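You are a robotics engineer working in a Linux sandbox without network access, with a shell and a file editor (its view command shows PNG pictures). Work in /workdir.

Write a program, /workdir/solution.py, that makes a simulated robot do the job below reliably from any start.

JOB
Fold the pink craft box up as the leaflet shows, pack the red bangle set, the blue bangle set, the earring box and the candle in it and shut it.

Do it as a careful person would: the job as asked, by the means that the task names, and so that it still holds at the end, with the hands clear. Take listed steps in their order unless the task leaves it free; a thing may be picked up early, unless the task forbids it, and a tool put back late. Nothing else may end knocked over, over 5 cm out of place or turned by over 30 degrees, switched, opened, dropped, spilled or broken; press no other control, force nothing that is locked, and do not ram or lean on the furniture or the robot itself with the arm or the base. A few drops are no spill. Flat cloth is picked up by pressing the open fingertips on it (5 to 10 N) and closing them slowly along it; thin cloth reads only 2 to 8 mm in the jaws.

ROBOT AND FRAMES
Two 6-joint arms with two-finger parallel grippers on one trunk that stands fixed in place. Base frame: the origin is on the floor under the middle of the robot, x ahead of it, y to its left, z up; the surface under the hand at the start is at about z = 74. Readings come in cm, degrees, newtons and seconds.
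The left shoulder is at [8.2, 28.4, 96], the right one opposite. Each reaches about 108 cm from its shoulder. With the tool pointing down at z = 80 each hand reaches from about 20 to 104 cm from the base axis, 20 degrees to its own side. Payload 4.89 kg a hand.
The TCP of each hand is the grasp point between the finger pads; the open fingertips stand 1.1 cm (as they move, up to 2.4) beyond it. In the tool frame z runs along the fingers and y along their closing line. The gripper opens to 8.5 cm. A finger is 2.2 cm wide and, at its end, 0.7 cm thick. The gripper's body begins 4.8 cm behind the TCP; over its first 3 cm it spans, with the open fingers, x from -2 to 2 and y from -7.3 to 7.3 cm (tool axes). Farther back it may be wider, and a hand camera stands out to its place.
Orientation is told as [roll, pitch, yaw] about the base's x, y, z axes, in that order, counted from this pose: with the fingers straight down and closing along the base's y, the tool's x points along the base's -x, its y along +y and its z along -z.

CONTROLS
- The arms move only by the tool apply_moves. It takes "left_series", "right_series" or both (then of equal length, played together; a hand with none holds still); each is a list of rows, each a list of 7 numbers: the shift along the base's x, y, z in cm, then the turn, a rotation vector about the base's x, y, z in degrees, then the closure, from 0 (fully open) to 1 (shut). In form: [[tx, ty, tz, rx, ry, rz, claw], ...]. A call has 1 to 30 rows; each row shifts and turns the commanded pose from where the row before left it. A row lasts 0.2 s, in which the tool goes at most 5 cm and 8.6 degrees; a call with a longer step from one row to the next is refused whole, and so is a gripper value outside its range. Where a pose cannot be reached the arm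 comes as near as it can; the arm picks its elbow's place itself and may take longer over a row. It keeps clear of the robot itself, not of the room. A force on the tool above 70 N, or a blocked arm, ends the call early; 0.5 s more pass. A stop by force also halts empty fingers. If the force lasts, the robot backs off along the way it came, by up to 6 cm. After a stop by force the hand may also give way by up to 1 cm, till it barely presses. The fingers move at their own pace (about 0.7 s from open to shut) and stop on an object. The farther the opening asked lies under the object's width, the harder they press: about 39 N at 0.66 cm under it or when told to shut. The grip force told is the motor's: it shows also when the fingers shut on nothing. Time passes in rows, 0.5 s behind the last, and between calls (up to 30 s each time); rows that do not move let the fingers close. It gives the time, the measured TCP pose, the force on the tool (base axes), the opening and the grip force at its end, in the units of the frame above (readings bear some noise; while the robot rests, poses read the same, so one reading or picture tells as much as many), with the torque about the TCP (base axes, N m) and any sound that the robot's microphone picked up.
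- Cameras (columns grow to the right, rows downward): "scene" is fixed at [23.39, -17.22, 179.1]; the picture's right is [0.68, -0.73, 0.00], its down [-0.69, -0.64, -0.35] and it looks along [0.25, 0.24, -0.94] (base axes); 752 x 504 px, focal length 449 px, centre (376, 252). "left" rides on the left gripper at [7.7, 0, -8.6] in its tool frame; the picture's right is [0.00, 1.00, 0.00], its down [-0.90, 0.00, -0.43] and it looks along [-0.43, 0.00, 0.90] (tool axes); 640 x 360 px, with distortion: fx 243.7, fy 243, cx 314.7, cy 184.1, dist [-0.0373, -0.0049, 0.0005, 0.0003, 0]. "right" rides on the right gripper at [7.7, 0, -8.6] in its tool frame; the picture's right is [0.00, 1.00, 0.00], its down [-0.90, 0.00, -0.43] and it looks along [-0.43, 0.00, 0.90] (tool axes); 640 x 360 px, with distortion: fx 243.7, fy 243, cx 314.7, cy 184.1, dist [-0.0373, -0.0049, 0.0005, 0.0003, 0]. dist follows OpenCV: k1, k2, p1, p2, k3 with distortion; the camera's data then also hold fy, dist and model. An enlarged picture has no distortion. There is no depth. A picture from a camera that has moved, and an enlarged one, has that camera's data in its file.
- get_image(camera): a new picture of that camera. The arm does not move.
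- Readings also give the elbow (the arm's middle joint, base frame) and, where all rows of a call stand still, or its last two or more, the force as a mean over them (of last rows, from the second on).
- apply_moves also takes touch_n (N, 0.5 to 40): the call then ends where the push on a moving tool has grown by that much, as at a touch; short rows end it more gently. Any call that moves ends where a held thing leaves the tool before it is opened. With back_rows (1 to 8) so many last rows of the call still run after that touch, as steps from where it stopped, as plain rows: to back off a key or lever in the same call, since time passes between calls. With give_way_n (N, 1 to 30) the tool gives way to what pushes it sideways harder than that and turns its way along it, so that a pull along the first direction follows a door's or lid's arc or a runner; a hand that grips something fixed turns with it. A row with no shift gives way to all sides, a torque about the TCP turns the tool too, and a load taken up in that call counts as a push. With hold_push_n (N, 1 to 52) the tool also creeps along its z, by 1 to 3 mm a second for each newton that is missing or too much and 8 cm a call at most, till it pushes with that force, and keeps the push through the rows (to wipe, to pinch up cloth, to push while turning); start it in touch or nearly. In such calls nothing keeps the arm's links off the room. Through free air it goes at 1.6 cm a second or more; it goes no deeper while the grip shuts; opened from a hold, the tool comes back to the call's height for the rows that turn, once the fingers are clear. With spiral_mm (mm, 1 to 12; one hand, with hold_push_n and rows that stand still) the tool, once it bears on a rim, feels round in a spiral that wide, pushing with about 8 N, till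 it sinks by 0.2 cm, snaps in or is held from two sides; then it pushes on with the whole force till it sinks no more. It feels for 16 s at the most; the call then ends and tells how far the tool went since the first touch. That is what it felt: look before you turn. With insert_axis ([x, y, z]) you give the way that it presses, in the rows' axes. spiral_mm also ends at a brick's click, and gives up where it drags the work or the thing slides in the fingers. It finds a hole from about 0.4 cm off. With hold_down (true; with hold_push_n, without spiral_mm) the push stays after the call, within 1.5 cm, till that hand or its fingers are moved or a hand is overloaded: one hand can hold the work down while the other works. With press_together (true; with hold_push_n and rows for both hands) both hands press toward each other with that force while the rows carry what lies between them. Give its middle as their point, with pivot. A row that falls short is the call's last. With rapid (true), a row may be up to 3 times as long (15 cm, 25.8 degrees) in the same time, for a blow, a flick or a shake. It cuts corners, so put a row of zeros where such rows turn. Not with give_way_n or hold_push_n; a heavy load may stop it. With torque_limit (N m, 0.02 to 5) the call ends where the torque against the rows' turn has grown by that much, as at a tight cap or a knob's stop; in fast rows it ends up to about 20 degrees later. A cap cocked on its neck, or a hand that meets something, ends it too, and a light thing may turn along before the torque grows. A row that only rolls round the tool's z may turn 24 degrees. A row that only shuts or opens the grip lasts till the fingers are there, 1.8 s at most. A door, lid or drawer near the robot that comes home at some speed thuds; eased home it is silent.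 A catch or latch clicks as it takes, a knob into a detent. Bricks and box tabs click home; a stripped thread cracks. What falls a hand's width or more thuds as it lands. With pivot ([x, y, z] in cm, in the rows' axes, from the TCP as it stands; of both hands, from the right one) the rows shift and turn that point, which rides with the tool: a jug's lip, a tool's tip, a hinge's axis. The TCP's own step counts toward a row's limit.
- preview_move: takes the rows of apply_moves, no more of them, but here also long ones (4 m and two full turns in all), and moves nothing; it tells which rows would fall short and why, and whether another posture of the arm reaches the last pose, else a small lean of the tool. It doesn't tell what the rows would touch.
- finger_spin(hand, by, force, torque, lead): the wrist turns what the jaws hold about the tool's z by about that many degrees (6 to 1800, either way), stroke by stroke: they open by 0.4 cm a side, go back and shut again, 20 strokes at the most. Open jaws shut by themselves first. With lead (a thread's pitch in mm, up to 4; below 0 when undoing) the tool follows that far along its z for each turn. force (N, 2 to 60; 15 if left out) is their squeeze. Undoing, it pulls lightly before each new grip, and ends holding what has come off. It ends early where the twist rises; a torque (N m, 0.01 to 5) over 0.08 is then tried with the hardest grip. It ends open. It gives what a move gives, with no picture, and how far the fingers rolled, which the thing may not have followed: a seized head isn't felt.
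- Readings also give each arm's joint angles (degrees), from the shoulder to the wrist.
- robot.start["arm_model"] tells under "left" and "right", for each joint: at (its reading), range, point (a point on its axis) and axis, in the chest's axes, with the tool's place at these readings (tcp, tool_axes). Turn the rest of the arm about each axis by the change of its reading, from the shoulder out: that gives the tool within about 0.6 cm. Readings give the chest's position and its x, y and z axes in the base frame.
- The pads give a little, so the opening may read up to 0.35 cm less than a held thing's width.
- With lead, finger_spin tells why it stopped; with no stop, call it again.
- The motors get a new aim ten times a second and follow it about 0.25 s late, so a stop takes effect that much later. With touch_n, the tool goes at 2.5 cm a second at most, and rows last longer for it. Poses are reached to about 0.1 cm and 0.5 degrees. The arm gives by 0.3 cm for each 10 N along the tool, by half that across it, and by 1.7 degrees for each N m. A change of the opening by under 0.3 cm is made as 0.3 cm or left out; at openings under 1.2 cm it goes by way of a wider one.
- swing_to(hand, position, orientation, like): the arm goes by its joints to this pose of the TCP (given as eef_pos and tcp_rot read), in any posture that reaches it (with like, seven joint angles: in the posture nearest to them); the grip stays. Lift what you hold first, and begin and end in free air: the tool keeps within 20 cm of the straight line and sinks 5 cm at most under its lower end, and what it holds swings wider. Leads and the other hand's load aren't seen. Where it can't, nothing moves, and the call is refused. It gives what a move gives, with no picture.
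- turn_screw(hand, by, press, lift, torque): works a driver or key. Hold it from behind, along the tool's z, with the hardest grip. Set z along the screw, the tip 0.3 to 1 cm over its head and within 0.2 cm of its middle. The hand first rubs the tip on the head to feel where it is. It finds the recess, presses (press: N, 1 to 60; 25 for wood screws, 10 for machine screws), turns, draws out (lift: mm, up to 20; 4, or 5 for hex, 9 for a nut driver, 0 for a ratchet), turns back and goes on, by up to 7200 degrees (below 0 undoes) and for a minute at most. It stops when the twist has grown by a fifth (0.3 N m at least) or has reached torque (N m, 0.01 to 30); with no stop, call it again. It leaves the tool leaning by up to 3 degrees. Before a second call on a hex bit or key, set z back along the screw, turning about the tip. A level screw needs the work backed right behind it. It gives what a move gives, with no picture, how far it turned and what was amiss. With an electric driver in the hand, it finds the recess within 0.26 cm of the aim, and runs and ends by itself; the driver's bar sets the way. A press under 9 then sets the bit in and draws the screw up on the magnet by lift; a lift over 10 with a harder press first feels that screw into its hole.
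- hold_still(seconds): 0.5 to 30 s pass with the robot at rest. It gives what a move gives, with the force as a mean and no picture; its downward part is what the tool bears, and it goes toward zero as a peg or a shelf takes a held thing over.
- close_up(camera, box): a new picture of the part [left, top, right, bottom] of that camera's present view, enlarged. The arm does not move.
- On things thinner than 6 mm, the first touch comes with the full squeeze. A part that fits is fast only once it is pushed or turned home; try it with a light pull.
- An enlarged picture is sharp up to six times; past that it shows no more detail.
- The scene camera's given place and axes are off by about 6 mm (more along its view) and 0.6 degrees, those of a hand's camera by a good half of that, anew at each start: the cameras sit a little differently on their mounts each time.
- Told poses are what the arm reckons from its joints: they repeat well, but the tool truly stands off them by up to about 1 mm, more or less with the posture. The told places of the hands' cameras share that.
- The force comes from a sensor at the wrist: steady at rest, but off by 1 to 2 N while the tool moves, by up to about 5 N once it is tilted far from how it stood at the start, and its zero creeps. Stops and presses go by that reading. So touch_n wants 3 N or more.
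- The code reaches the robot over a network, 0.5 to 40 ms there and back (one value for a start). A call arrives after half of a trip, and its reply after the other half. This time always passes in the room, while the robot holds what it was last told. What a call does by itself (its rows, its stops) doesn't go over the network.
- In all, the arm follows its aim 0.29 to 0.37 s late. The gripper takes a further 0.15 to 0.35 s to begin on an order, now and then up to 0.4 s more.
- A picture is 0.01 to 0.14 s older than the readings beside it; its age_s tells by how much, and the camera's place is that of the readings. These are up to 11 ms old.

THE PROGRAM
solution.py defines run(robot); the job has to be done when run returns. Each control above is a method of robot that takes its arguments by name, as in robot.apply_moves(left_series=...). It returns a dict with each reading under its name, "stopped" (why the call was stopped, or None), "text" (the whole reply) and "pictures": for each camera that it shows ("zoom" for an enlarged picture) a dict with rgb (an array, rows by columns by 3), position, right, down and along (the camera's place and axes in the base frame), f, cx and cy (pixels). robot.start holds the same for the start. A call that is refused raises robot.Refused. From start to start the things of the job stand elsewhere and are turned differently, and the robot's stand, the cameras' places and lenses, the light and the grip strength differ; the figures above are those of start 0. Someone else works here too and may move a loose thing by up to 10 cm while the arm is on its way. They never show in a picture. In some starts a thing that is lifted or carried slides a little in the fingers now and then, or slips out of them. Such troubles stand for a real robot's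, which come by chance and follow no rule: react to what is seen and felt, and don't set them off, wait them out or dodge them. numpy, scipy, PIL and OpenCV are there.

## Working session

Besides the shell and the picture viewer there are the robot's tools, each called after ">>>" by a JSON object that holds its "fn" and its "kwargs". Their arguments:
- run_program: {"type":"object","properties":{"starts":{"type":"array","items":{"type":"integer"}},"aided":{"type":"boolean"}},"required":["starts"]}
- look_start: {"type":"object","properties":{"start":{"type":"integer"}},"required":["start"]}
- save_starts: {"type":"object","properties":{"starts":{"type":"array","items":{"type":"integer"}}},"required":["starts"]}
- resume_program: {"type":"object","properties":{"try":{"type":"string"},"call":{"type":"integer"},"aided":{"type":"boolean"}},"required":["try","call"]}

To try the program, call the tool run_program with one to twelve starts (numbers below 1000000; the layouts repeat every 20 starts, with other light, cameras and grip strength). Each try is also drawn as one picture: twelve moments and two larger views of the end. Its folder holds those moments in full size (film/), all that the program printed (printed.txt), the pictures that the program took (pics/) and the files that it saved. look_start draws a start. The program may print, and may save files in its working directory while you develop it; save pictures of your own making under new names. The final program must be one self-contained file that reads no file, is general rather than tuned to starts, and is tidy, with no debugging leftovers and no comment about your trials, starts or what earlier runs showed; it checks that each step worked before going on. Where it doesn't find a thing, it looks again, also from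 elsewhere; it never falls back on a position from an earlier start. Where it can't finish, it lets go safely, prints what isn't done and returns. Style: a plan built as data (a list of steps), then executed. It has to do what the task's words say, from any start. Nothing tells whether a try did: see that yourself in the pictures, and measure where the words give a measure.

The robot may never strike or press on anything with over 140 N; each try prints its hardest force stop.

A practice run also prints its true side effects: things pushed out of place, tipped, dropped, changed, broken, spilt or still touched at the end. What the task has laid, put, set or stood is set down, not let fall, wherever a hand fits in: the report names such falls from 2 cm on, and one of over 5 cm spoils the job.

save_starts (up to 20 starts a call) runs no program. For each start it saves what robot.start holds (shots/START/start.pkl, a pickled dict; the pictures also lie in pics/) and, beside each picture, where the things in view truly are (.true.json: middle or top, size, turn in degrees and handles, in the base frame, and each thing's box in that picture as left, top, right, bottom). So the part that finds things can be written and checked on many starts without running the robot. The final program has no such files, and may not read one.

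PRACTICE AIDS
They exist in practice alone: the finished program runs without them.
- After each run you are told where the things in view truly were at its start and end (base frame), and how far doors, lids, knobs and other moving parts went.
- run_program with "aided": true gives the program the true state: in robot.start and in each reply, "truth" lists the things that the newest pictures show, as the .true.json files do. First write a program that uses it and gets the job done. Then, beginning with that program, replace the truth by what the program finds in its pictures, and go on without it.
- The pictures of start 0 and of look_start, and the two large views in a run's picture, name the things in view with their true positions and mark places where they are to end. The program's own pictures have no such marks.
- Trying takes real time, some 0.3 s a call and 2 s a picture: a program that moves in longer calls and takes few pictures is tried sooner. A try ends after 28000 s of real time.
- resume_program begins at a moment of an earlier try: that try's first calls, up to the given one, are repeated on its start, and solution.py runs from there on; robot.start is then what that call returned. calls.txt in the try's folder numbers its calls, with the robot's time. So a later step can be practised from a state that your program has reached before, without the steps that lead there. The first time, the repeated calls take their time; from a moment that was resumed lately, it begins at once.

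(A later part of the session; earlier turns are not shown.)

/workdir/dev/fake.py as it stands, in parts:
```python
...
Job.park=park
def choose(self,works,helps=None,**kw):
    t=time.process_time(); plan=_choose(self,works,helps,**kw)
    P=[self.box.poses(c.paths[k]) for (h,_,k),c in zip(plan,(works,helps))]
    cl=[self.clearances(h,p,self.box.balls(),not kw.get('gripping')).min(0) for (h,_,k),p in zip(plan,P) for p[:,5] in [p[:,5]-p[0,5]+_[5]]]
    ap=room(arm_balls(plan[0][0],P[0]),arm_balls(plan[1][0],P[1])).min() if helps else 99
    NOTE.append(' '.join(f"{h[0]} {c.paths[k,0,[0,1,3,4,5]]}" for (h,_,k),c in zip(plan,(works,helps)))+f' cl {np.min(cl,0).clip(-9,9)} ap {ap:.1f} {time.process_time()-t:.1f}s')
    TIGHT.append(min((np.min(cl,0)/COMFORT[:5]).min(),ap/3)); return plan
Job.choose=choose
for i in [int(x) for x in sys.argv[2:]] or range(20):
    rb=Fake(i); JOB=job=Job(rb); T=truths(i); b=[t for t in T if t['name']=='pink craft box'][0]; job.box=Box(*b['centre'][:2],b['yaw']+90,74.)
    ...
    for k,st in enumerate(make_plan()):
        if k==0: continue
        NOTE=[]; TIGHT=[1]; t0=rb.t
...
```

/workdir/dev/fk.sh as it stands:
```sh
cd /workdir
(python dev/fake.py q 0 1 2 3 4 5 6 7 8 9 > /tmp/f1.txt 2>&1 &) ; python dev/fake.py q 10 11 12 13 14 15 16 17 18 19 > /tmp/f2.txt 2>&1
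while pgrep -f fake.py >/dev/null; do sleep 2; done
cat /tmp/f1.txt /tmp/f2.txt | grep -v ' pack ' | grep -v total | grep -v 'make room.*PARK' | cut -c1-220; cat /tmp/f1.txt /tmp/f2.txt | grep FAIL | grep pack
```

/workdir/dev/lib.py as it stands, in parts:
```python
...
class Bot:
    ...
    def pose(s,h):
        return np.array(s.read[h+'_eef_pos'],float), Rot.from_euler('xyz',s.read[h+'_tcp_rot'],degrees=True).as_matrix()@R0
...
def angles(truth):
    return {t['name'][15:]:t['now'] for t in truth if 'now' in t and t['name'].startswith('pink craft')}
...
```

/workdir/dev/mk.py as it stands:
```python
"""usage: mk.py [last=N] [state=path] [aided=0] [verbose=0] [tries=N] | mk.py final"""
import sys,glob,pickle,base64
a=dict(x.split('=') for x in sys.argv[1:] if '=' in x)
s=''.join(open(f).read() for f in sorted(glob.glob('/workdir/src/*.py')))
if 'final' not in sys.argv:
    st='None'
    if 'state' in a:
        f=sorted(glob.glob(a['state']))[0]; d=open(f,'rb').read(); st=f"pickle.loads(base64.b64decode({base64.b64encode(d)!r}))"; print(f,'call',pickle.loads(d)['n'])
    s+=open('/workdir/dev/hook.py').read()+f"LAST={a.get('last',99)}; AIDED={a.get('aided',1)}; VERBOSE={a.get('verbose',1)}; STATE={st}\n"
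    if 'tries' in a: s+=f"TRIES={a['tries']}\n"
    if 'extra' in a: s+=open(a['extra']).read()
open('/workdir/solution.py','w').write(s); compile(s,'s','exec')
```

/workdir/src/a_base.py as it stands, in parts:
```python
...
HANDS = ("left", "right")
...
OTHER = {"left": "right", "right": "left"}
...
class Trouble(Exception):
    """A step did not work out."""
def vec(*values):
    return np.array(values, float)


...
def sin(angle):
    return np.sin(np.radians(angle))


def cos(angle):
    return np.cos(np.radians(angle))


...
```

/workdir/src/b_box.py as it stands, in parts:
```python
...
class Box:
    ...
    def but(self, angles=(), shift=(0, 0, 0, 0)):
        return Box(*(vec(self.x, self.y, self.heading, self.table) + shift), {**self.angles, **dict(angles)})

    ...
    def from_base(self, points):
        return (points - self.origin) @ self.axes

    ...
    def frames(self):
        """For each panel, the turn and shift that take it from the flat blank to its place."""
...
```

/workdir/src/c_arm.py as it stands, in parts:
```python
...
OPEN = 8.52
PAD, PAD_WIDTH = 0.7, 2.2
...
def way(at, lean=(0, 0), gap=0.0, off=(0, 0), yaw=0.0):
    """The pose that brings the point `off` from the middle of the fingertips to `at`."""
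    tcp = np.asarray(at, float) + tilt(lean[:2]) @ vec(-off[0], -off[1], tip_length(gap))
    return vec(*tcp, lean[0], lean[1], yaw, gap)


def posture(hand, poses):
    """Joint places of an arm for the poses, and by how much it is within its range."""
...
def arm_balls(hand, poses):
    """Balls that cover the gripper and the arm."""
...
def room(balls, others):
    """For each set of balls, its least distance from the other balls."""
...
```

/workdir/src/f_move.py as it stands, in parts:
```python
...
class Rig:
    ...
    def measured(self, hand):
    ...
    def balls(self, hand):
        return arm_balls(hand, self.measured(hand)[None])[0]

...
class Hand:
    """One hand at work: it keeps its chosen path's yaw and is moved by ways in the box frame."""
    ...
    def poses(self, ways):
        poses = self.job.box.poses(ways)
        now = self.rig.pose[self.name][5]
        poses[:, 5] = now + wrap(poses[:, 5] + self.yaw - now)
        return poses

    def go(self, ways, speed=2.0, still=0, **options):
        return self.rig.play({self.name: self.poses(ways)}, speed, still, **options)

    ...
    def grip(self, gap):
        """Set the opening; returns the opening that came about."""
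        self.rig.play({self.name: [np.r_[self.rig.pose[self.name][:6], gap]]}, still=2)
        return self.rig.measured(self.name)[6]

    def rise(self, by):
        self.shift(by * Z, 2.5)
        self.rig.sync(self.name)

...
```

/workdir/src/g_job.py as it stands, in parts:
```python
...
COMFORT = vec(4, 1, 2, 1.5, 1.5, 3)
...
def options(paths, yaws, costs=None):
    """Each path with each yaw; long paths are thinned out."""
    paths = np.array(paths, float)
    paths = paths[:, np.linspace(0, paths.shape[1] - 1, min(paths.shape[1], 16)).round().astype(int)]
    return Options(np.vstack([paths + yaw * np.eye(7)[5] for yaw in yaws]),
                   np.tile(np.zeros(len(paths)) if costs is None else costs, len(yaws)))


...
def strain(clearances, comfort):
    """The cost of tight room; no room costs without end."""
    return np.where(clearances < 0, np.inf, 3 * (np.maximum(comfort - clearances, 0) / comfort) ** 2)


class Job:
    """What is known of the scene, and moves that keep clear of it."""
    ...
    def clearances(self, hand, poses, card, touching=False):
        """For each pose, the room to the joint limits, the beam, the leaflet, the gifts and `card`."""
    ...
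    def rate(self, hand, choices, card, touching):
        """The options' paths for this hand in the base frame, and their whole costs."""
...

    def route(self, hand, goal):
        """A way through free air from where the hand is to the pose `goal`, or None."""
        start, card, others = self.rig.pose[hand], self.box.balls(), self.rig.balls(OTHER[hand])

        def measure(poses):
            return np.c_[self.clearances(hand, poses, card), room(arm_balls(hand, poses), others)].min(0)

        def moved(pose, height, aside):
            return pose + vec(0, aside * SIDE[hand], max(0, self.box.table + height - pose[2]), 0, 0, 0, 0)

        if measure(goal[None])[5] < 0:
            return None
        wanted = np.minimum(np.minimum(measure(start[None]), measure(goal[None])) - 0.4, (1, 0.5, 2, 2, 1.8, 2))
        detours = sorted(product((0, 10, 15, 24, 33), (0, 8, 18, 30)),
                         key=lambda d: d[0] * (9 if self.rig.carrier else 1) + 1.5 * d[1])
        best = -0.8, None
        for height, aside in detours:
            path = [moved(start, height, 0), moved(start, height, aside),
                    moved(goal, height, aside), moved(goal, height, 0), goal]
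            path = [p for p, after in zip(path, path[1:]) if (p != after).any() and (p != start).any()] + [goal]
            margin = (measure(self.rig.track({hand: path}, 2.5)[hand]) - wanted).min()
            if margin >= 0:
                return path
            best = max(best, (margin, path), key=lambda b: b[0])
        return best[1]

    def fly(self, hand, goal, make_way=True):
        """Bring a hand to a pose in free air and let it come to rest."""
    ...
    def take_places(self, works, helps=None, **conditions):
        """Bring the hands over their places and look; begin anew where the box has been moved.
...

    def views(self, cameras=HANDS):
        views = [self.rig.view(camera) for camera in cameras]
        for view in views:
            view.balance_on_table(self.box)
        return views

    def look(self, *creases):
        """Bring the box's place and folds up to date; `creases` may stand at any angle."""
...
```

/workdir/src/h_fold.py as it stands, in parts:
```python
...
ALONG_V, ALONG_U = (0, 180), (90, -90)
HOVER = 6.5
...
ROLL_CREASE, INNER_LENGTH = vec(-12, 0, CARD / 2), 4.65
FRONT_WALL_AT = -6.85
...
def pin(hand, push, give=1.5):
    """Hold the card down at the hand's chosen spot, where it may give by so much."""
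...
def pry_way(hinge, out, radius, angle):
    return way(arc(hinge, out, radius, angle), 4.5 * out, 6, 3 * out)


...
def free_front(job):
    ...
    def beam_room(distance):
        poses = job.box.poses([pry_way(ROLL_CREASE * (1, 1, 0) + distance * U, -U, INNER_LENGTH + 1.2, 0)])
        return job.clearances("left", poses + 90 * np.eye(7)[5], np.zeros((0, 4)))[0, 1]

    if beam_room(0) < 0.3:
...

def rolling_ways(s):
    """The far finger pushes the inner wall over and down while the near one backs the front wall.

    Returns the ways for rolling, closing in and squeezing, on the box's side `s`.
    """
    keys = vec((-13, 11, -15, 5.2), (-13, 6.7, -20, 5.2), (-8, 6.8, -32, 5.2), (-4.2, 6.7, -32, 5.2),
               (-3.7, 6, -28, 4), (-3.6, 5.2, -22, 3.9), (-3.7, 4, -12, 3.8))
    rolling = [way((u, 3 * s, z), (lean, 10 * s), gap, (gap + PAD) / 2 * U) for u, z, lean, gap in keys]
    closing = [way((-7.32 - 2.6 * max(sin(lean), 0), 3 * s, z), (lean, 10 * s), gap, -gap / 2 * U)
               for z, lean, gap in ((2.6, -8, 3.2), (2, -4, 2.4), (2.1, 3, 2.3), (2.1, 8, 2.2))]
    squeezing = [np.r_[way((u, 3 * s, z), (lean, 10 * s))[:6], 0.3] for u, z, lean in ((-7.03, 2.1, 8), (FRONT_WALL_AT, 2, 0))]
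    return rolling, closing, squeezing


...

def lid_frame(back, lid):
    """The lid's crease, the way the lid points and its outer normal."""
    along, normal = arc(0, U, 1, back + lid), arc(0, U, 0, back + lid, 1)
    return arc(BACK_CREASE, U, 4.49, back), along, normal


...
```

```bash
cd /workdir && grep -l "click\|heard" runs/*/log.txt runs/*/*.txt 2>/dev/null | head; cat runs/024_start5/printed.txt | cut -c1-200 | tail -40; ls dev; ls runs | head -60
```

```text
runs/035_start17/log.txt
runs/024_start5/printed.txt
runs/035_start17/log.txt
None {'wall top': 71.7, 'inner wall': 106.9, 'front wall': 89.7, 'Rfront ear': 89.6, 'Lfront ear': 89.6, 'Lback ear': 92.5, 'Rback ear': 90.3, 'Rside': 91.9, 'Lside': 91.2} [50.26 -9.06] 4.5 [0]
    right t 259.4 pos [ 43.74 -13.03  78.18] cmd [ 43.7  -13.08  78.11] F [-0.8, -0.9, 0.7] [-0.48, -0.72, 0.51] w 0.91
None {'wall top': 72.1, 'inner wall': 108.1, 'front wall': 89.9, 'Rside': 91.2, 'Lside': 89.5, 'Rback ear': 90.3, 'Lback ear': 92.5} [50.26 -9.06] 4.5 [0]
    left t 263.8 pos [43.2  -3.11 81.59] cmd [43.17 -3.1  81.24] F [-1.3, 0.7, 9.0] [-1.23, 0.87, 9.2] w 0.0
      {'right front ear': 89.6, 'wall top': 72.1, 'inner wall': 108.1, 'front wall': 89.9, 'right side': 90.2, 'left side': 88.4, 'right back ear': 90.3, 'left back ear': 92.5}
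    left t 266.2 pos [43.24 -3.11 81.56] cmd [43.17 -3.1  80.74] F [-3.4, 1.9, 21.9] [-3.49, 2.14, 21.97] w 0.0
      {'right front ear': 89.8, 'wall top': 72.2, 'inner wall': 108.0, 'front wall': 90.3, 'left side': 88.4, 'right side': 89.6, 'right back ear': 90.3, 'left back ear': 92.5}
    left t 269.3 pos [43.25 -3.12 81.53] cmd [43.17 -3.1  80.24] F [-2.5, 2.7, 30.8] [-2.69, 2.54, 31.03] w 0.0
      {'right front ear': 89.8, 'wall top': 75.1, 'inner wall': 105.2, 'front wall': 90.4, 'left side': 88.6, 'right side': 89.4, 'right back ear': 90.3, 'left back ear': 92.5}
SOUND heard: click, click
    left t 271.7 pos [43.31 -3.12 81.46] cmd [43.17 -3.1  79.74] F [-4.3, 3.6, 42.9] [-4.4, 3.58, 42.9] w 0.0
      {'right front ear': 90.0, 'wall top': 79.8, 'inner wall': 100.7, 'front wall': 90.5, 'left side': 88.8, 'right side': 89.4, 'right back ear': 90.3, 'left back ear': 92.5}
    left t 274.1 pos [43.35 -3.12 81.33] cmd [43.17 -3.1  79.74] F [-2.3, 3.1, 39.1] [-2.36, 3.0, 39.24] w 0.0
      {'wall top': 93.7, 'front wall': 90.6, 'inner wall': 86.9, 'left side': 89.7, 'right side': 89.7, 'right back ear': 90.3, 'left back ear': 92.5}
end {'wall top': 92.6, 'front wall': 89.4, 'inner wall': 86.5, 'Lside': 89.7, 'Rside': 89.7, 'Lback ear': 92.4, 'Rback ear': 90.3} [50.22 -9.12] 4.1 [0]
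e1.py
e10.py
e11.py
e12.py
e13.py
e14.py
e2.py
e3.py
e4.py
e5.py
e6.py
e7.py
e8.py
e9.py
fake.py
fk.sh
hook.py
lib.py
mk.py
mk.sh
mont.py
p.sh
rect.py
t_arm.py
t_cal.py
t_col.py
t_gift.py
t_rect.py
t_see.py
top.py
x1.py
x2.py
002_start0
003_start0
004_start15
005_start15
006_start5
007_start5
008_start5
009_start5
010_start5
011_start5
012_start5
013_start5
014_start5
015_start5
016_start5
017_start5
018_start5
019_start5
020_start5
021_start5
022_start5
023_start5
024_start5
025_start5
026_start5
027_start5
028_start5
029_start10
029_start14
029_start17
029_start3
029_start4
029_start7
030_start14
030_start17
030_start3
030_start5
031_start14
031_start17
031_start3
031_start8
032_start17
033_start14
033_start17
033_start3
033_start8
034_start14
034_start17
034_start3
035_start17
```

```bash
cd /workdir && cat > dev/dbg.py <<'E'
import sys
src=open('dev/fake.py').read()
src=src.replace("Job.choose=choose\n","""
def choose2(self,works,helps=None,**kw):
    try: return choose(self,works,helps,**kw)
    except Trouble:
        print('box',self.box.x,self.box.y,self.box.heading)
        for hand in HANDS:
          for nm,o in (('work',works),('help',helps)):
            if o is None: continue
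            paths,costs=self.rate(hand,o,self.box.balls(),True)
            cl=self.clearances(hand,paths.reshape(-1,7),self.box.balls(),True).reshape(len(paths),-1,5)
            for k in range(min(len(paths),14)): print(hand,nm,k,o.paths[k,0],round(costs[k],1),cl[k].min(0).clip(-9,9),cl[k].argmin(0), posture(hand,paths[k])['roll'][[0,-1]])
        raise SystemExit
Job.choose=choose2
""")
exec(src)
E
python dev/dbg.py q 14 | tail -32; python dev/dbg.py q 18 | tail -30
```

```text
box 44.6 8.8 -39.0
left work 0 [-16.4   3.3  12.2 -15.   10.  -90.    5.2] inf [-1.5  9.   9.   3.1  1.9] [ 2  1 10  1  3] [-128.6 -115.8]
left work 1 [-16.4  -3.3  12.2 -15.  -10.   90.    5.2] 2.5 [1.1 6.  9.  6.1 1.9] [1 1 9 1 3] [79.6 84.3]
left help 0 [ 7.   0.  10.5  8.   0.   0.   8.5] 0.8 [9.  9.  9.  9.  5.5] [2 3 1 3 3] [-11.1  96.8]
left help 1 [  7.    0.   10.5   8.    0.  180.    8.5] inf [-2.3  9.   9.   9.   5.5] [0 3 1 3 3] [168.9  96.8]
left help 2 [ 7.2  0.  10.5 16.   0.   0.   8.5] 1.3 [9.  9.  9.  9.  5.5] [2 3 1 3 3] [-10.2  96.8]
left help 3 [  7.2   0.   10.5  16.    0.  180.    8.5] inf [-2.6  9.   9.   9.   5.5] [0 3 1 3 3] [169.8  96.8]
left help 4 [ 7.3  0.  10.5 24.   0.   0.   8.5] 1.8 [9.  9.  9.  9.  5.5] [0 3 1 3 3] [-9.2 96.8]
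left help 5 [  7.3   0.   10.5  24.    0.  180.    8.5] inf [-2.9  9.   9.   9.   5.5] [0 3 1 3 3] [170.8  96.8]
left help 6 [ 7.   0.  10.5  8.   0.   0.   8.5] 0.8 [9.  9.  9.  8.9 5.5] [2 3 1 3 3] [ -11.1 -128.3]
left help 7 [   7.     0.    10.5    8.     0.  -180.     8.5] inf [-9.   9.   9.   8.9  5.5] [2 3 1 3 3] [168.9 231.7]
left help 8 [ 7.2  0.  10.5 16.   0.   0.   8.5] 1.3 [9.  9.  9.  8.9 5.5] [2 3 1 3 3] [ -10.2 -128.3]
left help 9 [   7.2    0.    10.5   16.     0.  -180.     8.5] inf [-9.   9.   9.   8.9  5.5] [2 3 1 3 3] [169.8 231.7]
left help 10 [ 7.3  0.  10.5 24.   0.   0.   8.5] 1.8 [9.  9.  9.  8.9 5.5] [2 3 1 3 3] [  -9.2 -128.3]
left help 11 [   7.3    0.    10.5   24.     0.  -180.     8.5] inf [-9.   9.   9.   8.9  5.5] [2 3 1 3 3] [170.8 231.7]
right work 0 [-16.4   3.3  12.2 -15.   10.  -90.    5.2] inf [-8.5  9.   9.   3.1  1.9] [10  1 10  1  3] [169.8 183.6]
right work 1 [-16.4  -3.3  12.2 -15.  -10.   90.    5.2] 2.2 [9.  6.  9.  6.1 1.9] [0 1 9 1 3] [-9.9  4.6]
right help 0 [ 7.   0.  10.5  8.   0.   0.   8.5] 1.5 [9.  9.  9.  9.  5.5] [3 3 1 3 3] [-70.3   5.4]
right help 1 [  7.    0.   10.5   8.    0.  180.    8.5] 1.0 [9.  9.  9.  9.  5.5] [0 3 1 3 3] [109.7   5.4]
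right help 2 [ 7.2  0.  10.5 16.   0.   0.   8.5] 2.0 [9.  9.  9.  9.  5.5] [3 3 1 3 3] [-66.7   5.4]
right help 3 [  7.2   0.   10.5  16.    0.  180.    8.5] 1.5 [9.  9.  9.  9.  5.5] [0 3 1 3 3] [113.3   5.4]
right help 4 [ 7.3  0.  10.5 24.   0.   0.   8.5] 2.4 [9.  9.  9.  9.  5.5] [3 3 1 3 3] [-62.7   5.4]
right help 5 [  7.3   0.   10.5  24.    0.  180.    8.5] 2.0 [9.  9.  9.  9.  5.5] [0 3 1 3 3] [117.3   5.4]
right help 6 [ 7.   0.  10.5  8.   0.   0.   8.5] inf [-5.   9.   9.   8.9  5.5] [2 3 1 3 3] [ -70.3 -176.9]
right help 7 [   7.     0.    10.5    8.     0.  -180.     8.5] inf [-7.   9.   9.   8.9  5.5] [2 3 1 3 3] [109.7 183.1]
right help 8 [ 7.2  0.  10.5 16.   0.   0.   8.5] inf [-5.   9.   9.   8.9  5.5] [2 3 1 3 3] [ -66.7 -176.9]
right help 9 [   7.2    0.    10.5   16.     0.  -180.     8.5] inf [-7.   9.   9.   8.9  5.5] [2 3 1 3 3] [113.3 183.1]
right help 10 [ 7.3  0.  10.5 24.   0.   0.   8.5] inf [-5.   9.   9.   8.9  5.5] [2 3 1 3 3] [ -62.7 -176.9]
right help 11 [   7.3    0.    10.5   24.     0.  -180.     8.5] inf [-7.   9.   9.   8.9  5.5] [2 3 1 3 3] [117.3 183.1]
box 37.6 5.6 -31.0
left work 0 [-16.4   3.3  12.2 -15.   10.  -90.    5.2] inf [-5.2  2.3  9.   8.1  1.9] [ 2  1 10  1  3] [-104.   -99.3]
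left work 1 [-16.4  -3.3  12.2 -15.  -10.   90.    5.2] inf [ 4.7 -0.1  9.   9.   1.9] [1 1 9 1 3] [108.  102.9]
left help 0 [ 7.   0.  10.5  8.   0.   0.   8.5] 0.8 [9.  6.6 9.  9.  5.5] [2 3 1 3 3] [  1.5 115.6]
left help 1 [  7.    0.   10.5   8.    0.  180.    8.5] inf [-9.   6.6  9.   9.   5.5] [2 3 1 3 3] [-178.5 -244.4]
left help 2 [ 7.2  0.  10.5 16.   0.   0.   8.5] 1.3 [9.  6.6 9.  9.  5.5] [2 3 1 3 3] [  1.4 115.6]
left help 3 [  7.2   0.   10.5  16.    0.  180.    8.5] inf [-9.   6.6  9.   9.   5.5] [2 3 1 3 3] [-178.6 -244.4]
left help 4 [ 7.3  0.  10.5 24.   0.   0.   8.5] 1.8 [9.  6.6 9.  9.  5.5] [2 3 1 3 3] [  1.3 115.6]
left help 5 [  7.3   0.   10.5  24.    0.  180.    8.5] inf [-9.   6.6  9.   9.   5.5] [2 3 1 3 3] [-178.7 -244.4]
left help 6 [ 7.   0.  10.5  8.   0.   0.   8.5] 0.8 [9.  9.  9.  9.  5.5] [3 3 1 3 3] [   1.5 -114.6]
left help 7 [   7.     0.    10.5    8.     0.  -180.     8.5] inf [-5.5  9.   9.   9.   5.5] [0 3 1 3 3] [-178.5 -114.6]
left help 8 [ 7.2  0.  10.5 16.   0.   0.   8.5] 1.3 [9.  9.  9.  9.  5.5] [3 3 1 3 3] [   1.4 -114.6]
left help 9 [   7.2    0.    10.5   16.     0.  -180.     8.5] inf [-5.5  9.   9.   9.   5.5] [0 3 1 3 3] [-178.6 -114.6]
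left help 10 [ 7.3  0.  10.5 24.   0.   0.   8.5] 1.8 [9.  9.  9.  9.  5.5] [3 3 1 3 3] [   1.3 -114.6]
left help 11 [   7.3    0.    10.5   24.     0.  -180.     8.5] inf [-5.6  9.   9.   9.   5.5] [0 3 1 3 3] [-178.7 -114.6]
right work 0 [-16.4   3.3  12.2 -15.   10.  -90.    5.2] inf [-9.   2.3  9.   8.1  1.9] [10  1 10  1  3] [172.8 188. ]
right work 1 [-16.4  -3.3  12.2 -15.  -10.   90.    5.2] inf [ 9.  -0.1  9.   9.   1.9] [10  1  9  1  3] [-6.3 10.6]
right help 0 [ 7.   0.  10.5  8.   0.   0.   8.5] 1.3 [9.  6.6 9.  9.  5.5] [3 3 1 3 3] [-63.7  12.4]
right help 1 [  7.    0.   10.5   8.    0.  180.    8.5] 0.9 [9.  6.6 9.  9.  5.5] [3 3 1 3 3] [116.3  12.4]
right help 2 [ 7.2  0.  10.5 16.   0.   0.   8.5] 1.8 [9.  6.6 9.  9.  5.5] [3 3 1 3 3] [-59.9  12.4]
right help 3 [  7.2   0.   10.5  16.    0.  180.    8.5] 1.4 [9.  6.6 9.  9.  5.5] [0 3 1 3 3] [120.1  12.4]
right help 4 [ 7.3  0.  10.5 24.   0.   0.   8.5] 2.3 [9.  6.6 9.  9.  5.5] [3 3 1 3 3] [-55.7  12.4]
right help 5 [  7.3   0.   10.5  24.    0.  180.    8.5] 1.9 [9.  6.6 9.  9.  5.5] [0 3 1 3 3] [124.3  12.4]
right help 6 [ 7.   0.  10.5  8.   0.   0.   8.5] inf [-3.8  9.   9.   9.   5.5] [2 3 1 3 3] [ -63.7 -173.4]
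right help 7 [   7.     0.    10.5    8.     0.  -180.     8.5] inf [-8.2  9.   9.   9.   5.5] [2 3 1 3 3] [116.3 186.6]
right help 8 [ 7.2  0.  10.5 16.   0.   0.   8.5] inf [-3.8  9.   9.   9.   5.5] [2 3 1 3 3] [ -59.9 -173.4]
right help 9 [   7.2    0.    10.5   16.     0.  -180.     8.5] inf [-8.2  9.   9.   9.   5.5] [2 3 1 3 3] [120.1 186.6]
right help 10 [ 7.3  0.  10.5 24.   0.   0.   8.5] inf [-3.8  9.   9.   9.   5.5] [2 3 1 3 3] [ -55.7 -173.4]
right help 11 [   7.3    0.    10.5   24.     0.  -180.     8.5] inf [-8.2  9.   9.   9.   5.5] [2 3 1 3 3] [124.3 186.6]
```

```bash
cd /workdir && python - <<'E'
import re
p='src/h_fold.py'; s=open(p).read()
a=s.index('def rolling_ways'); b=s.index('def lid_frame')
new='''def rolling_ways(s, rim):
    """The far finger pushes the inner wall over and down while the near one backs the front wall.

    Returns the ways for rolling, closing in and squeezing, on the box's side `s`; `rim` is where
    the inner wall's edge stands.
    """
    before = min(rim[0] - 1.2, -12)
    keys = vec((before, 11, -15, 5.2), (before, np.clip(rim[2] - 1.2, 4.5, 6.7), -20, 5.2), (-11, 6.7, -24, 5.2),
               (-8, 6.8, -32, 5.2), (-4.2, 6.7, -32, 5.2), (-3.7, 6, -28, 4), (-3.6, 5.2, -22, 3.9), (-3.7, 4, -12, 3.8))
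    rolling = [way((u, 3 * s, z), (lean, 10 * s), gap, (gap + PAD) / 2 * U) for u, z, lean, gap in keys]
    closing = [way((-7.32 - 2.6 * max(sin(lean), 0), 3 * s, z), (lean, 10 * s), gap, -gap / 2 * U)
               for z, lean, gap in ((2.6, -8, 3.2), (2, -4, 2.4), (2.1, 3, 2.3), (2.1, 8, 2.2))]
    squeezing = [np.r_[way((u, 3 * s, z), (lean, 10 * s))[:6], 0.3]
                 for u, z, lean in ((-7.03, 2.1, 8), (FRONT_WALL_AT, 2, 0))]
    return rolling, closing, squeezing


def lock_front(job):
    """Roll the inner wall down over the front ears and press till its tabs click into their slots.

    The second hand first holds the sides upright by the back ears, then presses on the wall.
    """
    axes, shift = job.box.frames()["inner wall"]
    rim, sides = job.box.from_base(axes @ vec(-16.7, 0, 0) + shift), (1, -1)
    works = options([np.vstack(rolling_ways(s, rim)) - 90 * s * np.eye(7)[5] for s in sides], [0])
    leans = vec(8, 16, 24)
    holds = options([[way((6.9, 0, z), lean * U, OPEN) for z in (9.5, 4.7)] for lean in leans], ALONG_V, leans / 16)
    worker, helper = job.take_places(works, holds, both_touch=True)
    s = sides[worker.choice]
    rolling, closing, squeezing = rolling_ways(s, rim)
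    pin(helper, 22, give=3)
    worker.go(rolling[:2])
    worker.go(rolling[2:5], 1.0, still=1)
    worker.go(rolling[5:], 0.35)
    job.box.angles.update({"front wall": 90.0, "wall top": 70.0, "inner wall": 110.0})
    job.rig.heard = ""
    worker.go(closing, 0.3, still=2)
    worker.go(squeezing[:1], 0.3, still=5)
    worker.go(np.linspace(*squeezing, 5), still=2)
    if job.rig.measured(worker.name)[6] > 1.5:
        raise Trouble("the inner wall does not come down")
    helper.rise(HOVER + 1)
    presses = [[way((-6.6, -v * s, z), -lean * s * V) for z in (8, 5.8)] for v, lean in product((4.5, 6), (18, 25, 32))]
    helper = job.join(helper.name, options(presses, ALONG_U + ALONG_V))
    pin(helper, 40)
    for gap in (1.3, 0.3, 1.3, 1.7, 0.3, 1.5):
        if job.rig.heard.count("click") < 2:
            worker.grip(gap)
    helper.rise(7)
    worker.grip(2.5)
    worker.rise(7)
    job.box.angles.update({"front wall": 90.0, "wall top": 90.0, "inner wall": 90.0})
    if job.look("front wall")[0] < 80 or job.rig.heard.count("click") < 2:
        raise Trouble("the tabs did not click home")


'''
s=s[:a]+new+s[b:]
s=s.replace('''        poses = job.box.poses([pry_way(ROLL_CREASE * (1, 1, 0) + distance * U, -U, INNER_LENGTH + 1.2, 0)])
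        return job.clearances("left", poses + 90 * np.eye(7)[5], np.zeros((0, 4)))[0, 1]
''','''        poses = job.box.poses([pry_way(vec(ROLL_CREASE[0] + distance, v, 0), -U, INNER_LENGTH + 1.2, 0) for v in (2, -2)])
        return job.clearances("left", poses + 90 * np.eye(7)[5], np.zeros((0, 4)))[:, 1].min()
''')
open(p,'w').write(s)
p='src/g_job.py'; s=open(p).read()
s=s.replace('''    def views(self, cameras=HANDS):''','''    def join(self, hand, choices):
        """Bring a hand to the best of its options beside the other one, which stays where it is."""
        paths, costs = self.rate(hand, choices, self.box.balls(), True)
        balls = arm_balls(hand, paths.reshape(-1, 7)).reshape(len(paths), -1, 4)
        costs = costs + 2 * strain(room(balls, self.rig.balls(OTHER[hand])), COMFORT[5])
        for k in np.argsort(costs)[:np.isfinite(costs).sum()]:
            if self.route(hand, paths[k, 0]):
                self.fly(hand, paths[k, 0], make_way=False)
                return Hand(self, hand, choices.paths[k], k)
        raise Trouble(f"there is no room for the {hand} hand")

    def views(self, cameras=HANDS):''')
open(p,'w').write(s)
E
time bash dev/fk.sh
```

```text
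14 roll the inner wall over the ears and lock its tabs 32s l [-16.6  -3.3 -15.  -10.   90. ] r [  7.2   0.   16.    0.  180. ] cl [0.9 5.9 9.  6.  1.9] ap 3.3 0.2s
16 FAIL roll the inner wall over the ears and lock its tabs there is no room for the right hand ['l [-16.6  -3.3 -15.  -10.   90. ] r [  7.3   0.   24.    0.  180. ] cl [7.8 5.5 9.  9.  1.9] ap 3.6 0.1s']
18 FAIL roll the inner wall over the ears and lock its tabs there is no room for the right hand ['l [-16.6  -3.3 -15.  -10.   90. ] r [  7.3   0.   24.    0.  180. ] cl [5.7 0.4 9.  9.  1.9] ap 4.2 0.1s']
real	2m23.667s
user	1m29.445s
sys	0m48.366s
```

```bash
cd /workdir && python - <<'E'
p='src/g_job.py'; s=open(p).read()
a=s.index('    def choose('); b=s.index('    def route(')
s=s[:a]+'''    def rate_beside(self, hand, choices, card, touching):
        """Like `rate`, but the costs come from a function of the other arm's balls."""
        paths, costs = self.rate(hand, choices, card, touching)
        balls = arm_balls(hand, paths.reshape(-1, 7)).reshape(len(paths), -1, 4)

        def costs_beside(others, limit=np.inf):
            apart, some = np.full(len(paths), -1.0), costs < limit
            if some.any():
                apart[some] = room(balls[some], others)
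            return costs + 2 * strain(apart, COMFORT[5])
        return paths, costs_beside

    def choose(self, works, helps=None, later=None, states=(), hands=HANDS, both_touch=False, gripping=False):
        """Share a task out between the hands, with the box as it is and in the other `states`.

        The helping hand must also have room for one of the options `later` once the work is done.
        Returns (hand, first pose, option's number) for the working hand, then for the helping one.
        """
        card = self.box.balls()
        swept = card if both_touch else np.vstack([card] + [self.box.but(state).balls() for state in states])
        best, plan = np.inf, None
        for hand in hands:
            paths, costs = self.rate(hand, works, card, not gripping)
            its_paths, its_costs = self.rate_beside(OTHER[hand], helps, swept, both_touch) if helps else (None, None)
            later_costs = self.rate_beside(OTHER[hand], later, card, True)[1] if later else None
            for k in np.argsort(costs):
                total, shares, balls = costs[k], [(hand, paths[k, 0], k)], arm_balls(hand, paths[k])
                if helps:
                    totals = its_costs(balls, best - total if total < best else 0)
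                    total += totals.min()
                    shares.append((OTHER[hand], its_paths[totals.argmin(), 0], totals.argmin()))
                if later and total < best:
                    total += later_costs(balls[-1]).min()
                if total < best:
                    best, plan = total, shares
        if plan is None:
            raise Trouble("there is no room for the hands")
        return plan

'''+s[b:]
s=s.replace('''        paths, costs = self.rate(hand, choices, self.box.balls(), True)
        balls = arm_balls(hand, paths.reshape(-1, 7)).reshape(len(paths), -1, 4)
        costs = costs + 2 * strain(room(balls, self.rig.balls(OTHER[hand])), COMFORT[5])
        for k in''','''        paths, costs_beside = self.rate_beside(hand, choices, self.box.balls(), True)
        costs = costs_beside(self.rig.balls(OTHER[hand]))
        for k in''')
open(p,'w').write(s)
p='src/h_fold.py'; s=open(p).read()
s=s.replace('''    works = options([np.vstack(rolling_ways(s, rim)) - 90 * s * np.eye(7)[5] for s in sides], [0])
''','''    works = options([np.vstack(rolling_ways(s, rim)) for s in sides], ALONG_U)
''')
s=s.replace('''    worker, helper = job.take_places(works, holds, both_touch=True)
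    s = sides[worker.choice]
    rolling, closing, squeezing = rolling_ways(s, rim)
''','''    slants = [(s * v, lean * vec(cos(towards), s * sin(towards)), lean / 25 + cos(towards))
              for s, v, lean, towards in product(sides, (4.5, 6), (18, 25, 32), (90, 60, 30))]
    presses = options([[way((-6.6, v, z), lean) for z in (8, 5.8)] for v, lean, _ in slants],
                      ALONG_U + ALONG_V, [cost for _, _, cost in slants])
    worker, helper = job.take_places(works, holds, later=presses, both_touch=True)
    rolling, closing, squeezing = rolling_ways(sides[worker.choice % 2], rim)
''')
s=s.replace('''    presses = [[way((-6.6, -v * s, z), -lean * s * V) for z in (8, 5.8)] for v, lean in product((4.5, 6), (18, 25, 32))]
    helper = job.join(helper.name, options(presses, ALONG_U + ALONG_V))
''','''    helper = job.join(helper.name, presses)
''')
open(p,'w').write(s)
p='dev/fake.py'; s=open(p).read()
s=s.replace("Job.choose=choose\n","""Job.choose=choose
_join=Job.join
def join(self,hand,c):
    h=_join(self,hand,c); p=self.rig.pose[hand][None]; ap=room(arm_balls(hand,p),self.rig.balls(OTHER[hand]))[0]; NOTE.append(f'JOIN {hand[0]} {c.paths[h.choice,0,[1,3,4,5]]} ap {ap:.1f}'); TIGHT.append(ap/3 if 'J' not in sys.argv[1] else 0); return h
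Job.join=join
""").replace("if k==0: continue","if k==0 or k>7 and 'J' in sys.argv[1]: continue")
open(p,'w').write(s)
E
export OMP_NUM_THREADS=1 OPENBLAS_NUM_THREADS=1; nproc; time ( (python dev/fake.py J 0 1 2 3 4 5 6 7 8 9 > /tmp/f1.txt 2>&1 &) ; python dev/fake.py J 10 11 12 13 14 15 16 17 18 19 > /tmp/f2.txt 2>&1; sleep 3); cat /tmp/f1.txt /tmp/f2.txt | grep -v total | sed 's/roll the inner wall over the ears and lock its tabs//' | cut -c1-200
```

```text
1
0  31s r [-16.6  -3.3 -15.  -10.   90. ] l [  7.   0.   8.   0. 180.] cl [7.4 3.1 9.  8.3 1.9] ap 3.7 0.2s JOIN l [  6.7   0.   18.  -90. ] ap 4.3
1  34s r [-16.6  -3.3 -15.  -10.   90. ] l [  7.   0.   8.   0. 180.] cl [8.  9.  9.  9.  1.9] ap 3.7 0.1s JOIN l [  6.7   0.   18.  -90. ] ap 4.3
2  29s l [-16.6   3.3 -15.   10.  -90. ] r [  7.   0.   8.   0. 180.] cl [8.4 9.  9.  9.  1.9] ap 3.7 0.1s JOIN r [ -6.7   0.  -18.   90. ] ap 4.3
3  35s r [-16.6  -3.3 -15.  -10.   90. ] l [ 7.3  0.  24.   0.   0. ] cl [9.  0.7 9.  9.  1.9] ap 2.8 0.1s JOIN l [ 7.  0. 25.  0.] ap 2.8
4  34s r [-16.6  -3.3 -15.  -10.   90. ] l [  7.   0.   8.   0. 180.] cl [9.  9.  9.  9.  1.9] ap 3.7 0.1s JOIN l [  6.7   0.   18.  -90. ] ap 4.3
5  31s r [-16.6  -3.3 -15.  -10.   90. ] l [  7.   0.   8.   0. 180.] cl [4.7 8.2 9.  9.  1.9] ap 3.7 0.1s JOIN l [  6.7   0.   18.  -90. ] ap 4.3
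6  29s r [-16.6  -3.3 -15.  -10.   90. ] l [  7.   0.   8.   0. 180.] cl [4.2 6.9 9.  9.  1.9] ap 3.7 0.1s JOIN l [  6.7   0.   18.  -90. ] ap 4.3
7  34s r [-16.6  -3.3 -15.  -10.   90. ] l [ 7.3  0.  24.   0.   0. ] cl [9.  1.  9.  9.  1.9] ap 2.8 0.1s JOIN l [ 7.  0. 25.  0.] ap 2.8
8  30s r [-16.6  -3.3 -15.  -10.   90. ] l [ 7.3  0.  24.   0.   0. ] cl [9.  9.  9.  9.  1.9] ap 2.8 0.1s JOIN l [ 7.  0. 25.  0.] ap 2.8
9  31s r [-16.6  -3.3 -15.  -10.   90. ] l [  7.   0.   8.   0. 180.] cl [5.6 6.4 9.  9.  1.9] ap 3.7 0.1s JOIN l [  6.7   0.   18.  -90. ] ap 4.3
10  35s l [-16.6   3.3 -15.   10.  -90. ] r [ 7.3  0.  24.   0.   0. ] cl [9.  0.6 9.  9.  1.9] ap 2.8 0.1s JOIN r [ -7.   0. -25.   0.] ap 2.8
11  29s r [-16.6  -3.3 -15.  -10.   90. ] l [  7.   0.   8.   0. 180.] cl [2.  8.1 9.  9.  1.9] ap 3.7 0.1s JOIN l [  6.7   0.   18.  -90. ] ap 4.3
12  31s r [-16.6  -3.3 -15.  -10.   90. ] l [  7.   0.   8.   0. 180.] cl [6.1 2.5 9.  9.  1.9] ap 3.7 0.1s JOIN l [  6.7   0.   18.  -90. ] ap 4.3
13  31s l [-16.6   3.3 -15.   10.  -90. ] r [  7.   0.   8.   0. 180.] cl [6.9 5.7 9.  9.  1.9] ap 3.7 0.1s JOIN r [ -6.7   0.  -18.   90. ] ap 4.3
14  33s l [-16.6  -3.3 -15.  -10.   90. ] r [  7.2   0.   16.    0.  180. ] cl [0.9 5.9 9.  6.  1.9] ap 3.3 0.1s JOIN r [  7.   0.  25. 180.] ap 2.8
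15  33s l [-16.6   3.3 -15.   10.  -90. ] r [  7.   0.   8.   0. 180.] cl [3.5 7.9 9.  9.  1.9] ap 3.7 0.1s JOIN r [ -6.7   0.  -18.   90. ] ap 4.3
16  29s l [-16.6   3.3 -15.   10.  -90. ] r [  7.   0.   8.   0. 180.] cl [0.9 9.  9.  9.  1.9] ap 3.7 0.1s JOIN r [ -6.7   0.  -18.   90. ] ap 4.3
17  31s l [-16.6   3.3 -15.   10.  -90. ] r [  7.   0.   8.   0. 180.] cl [6.9 2.4 9.  9.  1.9] ap 3.7 0.1s JOIN r [ -6.7   0.  -18.   90. ] ap 4.3
18  34s r [-16.6  -3.3 -15.  -10.   90. ] l [ 7.3  0.  24.   0.   0. ] cl [9.  0.4 9.  9.  1.9] ap 2.6 0.1s PARK JOIN l [ 7.  0. 25.  0.] ap 2.8
19  29s r [-16.6  -3.3 -15.  -10.   90. ] l [  7.   0.   8.   0. 180.] cl [9.  9.  9.  9.  1.9] ap 3.7 0.1s JOIN l [  6.7   0.   18.  -90. ] ap 4.3
real	0m51.374s
user	0m25.655s
sys	0m20.935s
```

```bash
cd /workdir && sed -i '1a export OMP_NUM_THREADS=1 OPENBLAS_NUM_THREADS=1' dev/fk.sh && python dev/mk.py tries=1
```

```text
(no output)
```

>>> {"fn": "run_program", "kwargs": {"starts": [14,18,5], "aided": true}}

```text
start 14: the program ran to its end; ended at 267 s after 147 calls; force stops 0; side effects: none; picture: runs/036_start14/film.png
truly, at the start (base frame, cm): pink craft box middle [44.6, 8.8, 74.1], turned -129.0 degrees; bangle set middle [31.4, 25.5, 74.9], turned -123.0 degrees; pink craft box inside top [44.7, 8.7, 74.3], turned -129.0 degrees; bangle set middle [53.5, -24.3, 74.9], turned -10.0 degrees; earring box middle [52.2, 26.5, 74.9], turned -78.0 degrees; candle middle [34.9, -19.0, 74.9], turned 169.0 degrees; pink craft box lid flap middle [65.4, -8.0, 74.1], turned to 0.0 degrees (shut 90.0, open 0.0); pink craft box right lid wing middle [53.1, -10.2, 74.1], turned to 0.0 degrees (shut 90.0, open 0.0); pink craft box left side middle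 [51.1, 16.9, 74.1], turned to 0.0 degrees (shut 90.0, open 0.0); pink craft box lid middle [58.8, -2.7, 74.1], turned to 0.0 degrees (shut 90.0, open 0.0); pink craft box left front ear middle [43.6, 23.0, 74.1], turned to -0.0 degrees (shut 90.0, open 0.0); pearl coil middle [55.6, -33.4, 74.5], turned 170.0 degrees; pink craft box left back ear middle [58.4, 11.0, 74.1], turned to 0.0 degrees (shut 90.0, open 0.0); pink craft box right back ear middle [45.3, -5.2, 74.1], turned to 0.0 degrees (shut 90.0, open 0.0); pink craft box left lid wing middle [64.9, 4.4, 74.1], turned to 0.0 degrees (shut 90.0, open 0.0); pearl coil middle [49.0, -33.4, 74.5], turned 40.0 degrees
truly, at the end (base frame, cm): pink craft box middle [45.1, 9.0, 74.2], turned -129.0 degrees; bangle set middle [31.4, 25.5, 74.9], turned -123.0 degrees; pink craft box inside top [45.3, 8.9, 74.3], turned -129.0 degrees; earring box middle [52.2, 26.5, 74.9], turned -78.0 degrees; candle middle [34.9, -19.0, 74.9], turned 169.0 degrees; pink craft box right side middle [40.0, 2.7, 76.4], turned to 89.2 degrees (shut 90.0, open 0.0); pink craft box wall top middle [39.8, 13.4, 78.7], turned to 88.1 degrees (shut 90.0, open 0.0); pink craft box inner wall middle [40.1, 13.1, 76.5], turned to 91.0 degrees (shut 90.0, open 0.0); pink craft box front wall middle [39.5, 13.6, 76.4], turned to 89.3 degrees (shut 90.0, open 0.0); pink craft box right back ear middle [47.1, 0.2, 76.4], turned to 83.1 degrees (shut 90.0, open 0.0); pink craft box left side middle [50.3, 15.4, 76.4], turned to 89.2 degrees (shut 90.0, open 0.0); pink craft box back wall middle [52.4, 3.1, 74.2], turned to -0.3 degrees (shut 90.0, open 0.0); pink craft box left back ear middle [54.2, 8.9, 76.4], turned to 82.9 degrees (shut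 90.0, open 0.0); pink craft box right lid wing middle [53.6, -10.0, 74.2], turned to -0.0 degrees (shut 90.0, open 0.0); pink craft box lid middle [59.3, -2.5, 74.2], turned to 0.2 degrees (shut 90.0, open 0.0); pink craft box left lid wing middle [65.5, 4.6, 74.2], turned to -0.0 degrees (shut 90.0, open 0.0)
truly, parts that move: pink craft box lid flap turns from 90 (shut) to 0 (open) degrees: 0 at the start, 0 to 0 on the way, 0 at the end; pink craft box right lid wing turns from 90 (shut) to 0 (open) degrees: 0 at the start, 0 to 0 on the way, -0 at the end; pink craft box left side turns from 90 (shut) to 0 (open) degrees: 0 at the start, 0 to 138.4 on the way, 89.2 at the end; pink craft box lid turns from 90 (shut) to 0 (open) degrees: 0 at the start, -0.3 to 0.2 on the way, 0.2 at the end; pink craft box left front ear turns from 90 (shut) to 0 (open) degrees: -0 at the start, -7.7 to 125.3 on the way, 89.6 at the end; pink craft box left back ear turns from 90 (shut) to 0 (open) degrees: 0 at the start, -7.7 to 128.2 on the way, 82.9 at the end; pink craft box right back ear turns from 90 (shut) to 0 (open) degrees: 0 at the start, -8.2 to 126.8 on the way, 83.1 at the end; pink craft box left lid wing turns from 90 (shut) to 0 (open) degrees: 0 at the start, 0 to 0 on the way, -0 at the end
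make room at the back: the left hand does not get to its place
Not done: make room at the back; fold the right wing; fold the left wing; fold the flap; raise the back wall and the lid; pack the red bangle set; pack the blue bangle set; pack the earring box; pack the candle; shut the lid; take the hands away

start 18: the program ran to its end; ended at 550 s after 326 calls; force stops 0; side effects: none; picture: runs/036_start18/film.png
truly, at the start (base frame, cm): pink craft box middle [37.6, 5.6, 74.1], turned -121.0 degrees; bangle set middle [27.3, 27.2, 74.9], turned -147.0 degrees; pink craft box inside top [37.8, 5.5, 74.3], turned -121.0 degrees; bangle set middle [45.9, -25.1, 74.9], turned -2.0 degrees; earring box middle [47.1, 28.0, 74.9], turned 50.0 degrees; candle middle [29.9, -17.0, 74.9], turned 104.0 degrees; pink craft box right lid wing middle [48.8, -12.0, 74.1], turned to 0.0 degrees (shut 90.0, open 0.0); pink craft box lid flap middle [60.6, -8.1, 74.1], turned to 0.0 degrees (shut 90.0, open 0.0); pink craft box lid middle [53.4, -3.8, 74.1], turned to 0.0 degrees (shut 90.0, open 0.0); pink craft box right back ear middle [40.4, -8.2, 74.1], turned to 0.0 degrees (shut 90.0, open 0.0); pearl coil middle [50.6, -33.4, 74.5], turned 170.0 degrees; pearl coil middle [44.0, -33.4, 74.5], turned 40.0 degrees; pink craft box back wall middle [45.7, 0.7, 74.1], turned to -0.0 degrees (shut 90.0, open 0.0); pink craft box left lid wing middle [58.4, 4.1, 74.1], turned to 0.0 degrees (shut 90.0, open 0.0); pearl coil middle [37.4, -33.4, 74.5], turned 110.0 degrees; pearl coil middle [50.6, -40.0, 74.5], turned -80.0 degrees
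truly, at the end (base frame, cm): pink craft box middle [34.9, 8.0, 74.1], turned -121.0 degrees; pearl coil middle [44.0, -33.4, 74.5], turned 40.0 degrees; pearl coil middle [37.4, -33.4, 74.5], turned 110.0 degrees; pearl coil middle [44.0, -40.0, 74.5], turned -150.0 degrees; pearl coil middle [37.4, -40.0, 74.5], turned 5.0 degrees; pearl coil middle [50.6, -33.4, 74.5], turned 170.0 degrees; pearl coil middle [50.6, -40.0, 74.5], turned -80.0 degrees; pearl coil middle [30.8, -33.4, 74.5], turned -50.0 degrees; pearl coil middle [30.8, -40.0, 74.5], turned 80.0 degrees; pink craft box left side middle [39.1, 15.0, 76.4], turned to 89.1 degrees (shut 90.0, open 0.0); pink craft box left lid wing middle [39.0, 14.4, 76.9], turned to 93.6 degrees (shut 90.0, open 0.0); gluing board middle [41.8, -53.0, 75.5], turned -90.0 degrees; pink craft box wall top middle [29.1, 11.5, 78.7], turned to 78.5 degrees (shut 90.0, open 0.0); pink craft box lid middle [35.3, 7.7, 78.6], turned to 89.9 degrees (shut 90.0, open 0.0); pink craft box lid flap middle [29.7, 11.1, 76.8], turned to 90.3 degrees (shut 90.0, open 0.0); pink craft box inner wall middle [29.4, 11.3, 76.6], turned to 100.4 degrees (shut 90.0, open 0.0)
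truly, parts that move: pink craft box right lid wing turns from 90 (shut) to 0 (open) degrees: 0 at the start, 0 to 172 on the way, 94 at the end; pink craft box lid flap turns from 90 (shut) to 0 (open) degrees: 0 at the start, 0 to 121.3 on the way, 90.3 at the end; pink craft box lid turns from 90 (shut) to 0 (open) degrees: 0 at the start, -0.2 to 89.9 on the way, 89.9 at the end; pink craft box right back ear turns from 90 (shut) to 0 (open) degrees: 0 at the start, -8.1 to 128.7 on the way, 89.8 at the end; pink craft box back wall turns from 90 (shut) to 0 (open) degrees: -0 at the start, -0.3 to 90.6 on the way, 90.3 at the end; pink craft box left lid wing turns from 90 (shut) to 0 (open) degrees: 0 at the start, 0 to 172 on the way, 93.6 at the end; pink craft box left front ear turns from 90 (shut) to 0 (open) degrees: -0 at the start, -8.8 to 126.8 on the way, 89.6 at the end; pink craft box left side turns from 90 (shut) to 0 (open) degrees: 0 at the start, 0 to 138.9 on the way, 89.1 at the end
The box is folded, packed and shut.

start 5: the program ran to its end; ended at 546 s after 319 calls; force stops 0; side effects: none; picture: runs/036_start5/film.png
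truly, at the start (base frame, cm): pink craft box middle [49.8, -9.0, 74.1], turned -87.0 degrees; bangle set middle [35.6, 11.1, 74.9], turned -89.0 degrees; pink craft box inside top [50.0, -9.0, 74.3], turned -87.0 degrees; bangle set middle [57.1, -31.7, 74.9], turned 58.0 degrees; earring box middle [67.0, 12.1, 74.9], turned -125.0 degrees; candle middle [45.9, -32.7, 74.9], turned 6.0 degrees; pearl coil middle [60.6, -48.4, 74.5], turned 170.0 degrees; pink craft box left back ear middle [58.5, 1.9, 74.1], turned to 0.0 degrees (shut 90.0, open 0.0); pink craft box left lid wing middle [67.8, 1.4, 74.1], turned to 0.0 degrees (shut 90.0, open 0.0); pearl coil middle [54.0, -48.4, 74.5], turned 40.0 degrees; pink craft box left side middle [49.2, 1.4, 74.1], turned to 0.0 degrees (shut 90.0, open 0.0); pearl coil middle [60.6, -55.0, 74.5], turned -80.0 degrees; pearl coil middle [54.0, -55.0, 74.5], turned -150.0 degrees; pearl coil middle [47.4, -48.4, 74.5], turned 110.0 degrees; pink craft box right back ear middle [59.8, -18.8, 74.1], turned to 0.0 degrees (shut 90.0, open 0.0); pink craft box back wall middle [59.2, -8.5, 74.1], turned to -0.0 degrees (shut 90.0, open 0.0)
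truly, at the end (base frame, cm): pink craft box middle [46.8, -10.5, 74.1], turned -85.0 degrees; pink craft box inside top [47.0, -10.5, 74.3], turned -85.0 degrees; pink craft box right lid wing middle [47.7, -18.1, 76.9], turned to 92.4 degrees (shut 90.0, open 0.0); pink craft box right side middle [47.5, -18.6, 76.4], turned to 89.0 degrees (shut 90.0, open 0.0); pearl coil middle [40.8, -48.4, 74.5], turned -50.0 degrees; pearl coil middle [47.4, -48.4, 74.5], turned 110.0 degrees; pink craft box wall top middle [40.0, -11.1, 78.7], turned to 79.8 degrees (shut 90.0, open 0.0); pink craft box right back ear middle [54.1, -15.5, 76.4], turned to 89.6 degrees (shut 90.0, open 0.0); pink craft box lid middle [47.3, -10.4, 78.6], turned to 90.2 degrees (shut 90.0, open 0.0); pearl coil middle [54.0, -48.4, 74.5], turned 40.0 degrees; pink craft box lid flap middle [40.7, -11.0, 76.8], turned to 90.0 degrees (shut 90.0, open 0.0); pink craft box inner wall middle [40.3, -11.1, 76.6], turned to 99.1 degrees (shut 90.0, open 0.0); pink craft box front wall middle [39.6, -11.1, 76.4], turned to 89.4 degrees (shut 90.0, open 0.0); pearl coil middle [40.8, -55.0, 74.5], turned 80.0 degrees; pearl coil middle [47.4, -55.0, 74.5], turned 5.0 degrees; pearl coil middle [60.6, -48.4, 74.5], turned 170.0 degrees
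truly, parts that move: pink craft box left back ear turns from 90 (shut) to 0 (open) degrees: 0 at the start, -10.3 to 128.6 on the way, 89.6 at the end; pink craft box left lid wing turns from 90 (shut) to 0 (open) degrees: 0 at the start, 0 to 172 on the way, 93.2 at the end; pink craft box left side turns from 90 (shut) to 0 (open) degrees: 0 at the start, 0 to 139.6 on the way, 89 at the end; pink craft box right back ear turns from 90 (shut) to 0 (open) degrees: 0 at the start, -11.4 to 128.5 on the way, 89.6 at the end; pink craft box back wall turns from 90 (shut) to 0 (open) degrees: -0 at the start, -0.5 to 90.6 on the way, 89.9 at the end; pink craft box right lid wing turns from 90 (shut) to 0 (open) degrees: 0 at the start, 0 to 170.4 on the way, 92.4 at the end; pink craft box right side turns from 90 (shut) to 0 (open) degrees: 0 at the start, 0 to 140.2 on the way, 89 at the end; pink craft box right front ear turns from 90 (shut) to 0 (open) degrees: -0 at the start, -11.5 to 124.1 on the way, 89.6 at the end
The box is folded, packed and shut.
```

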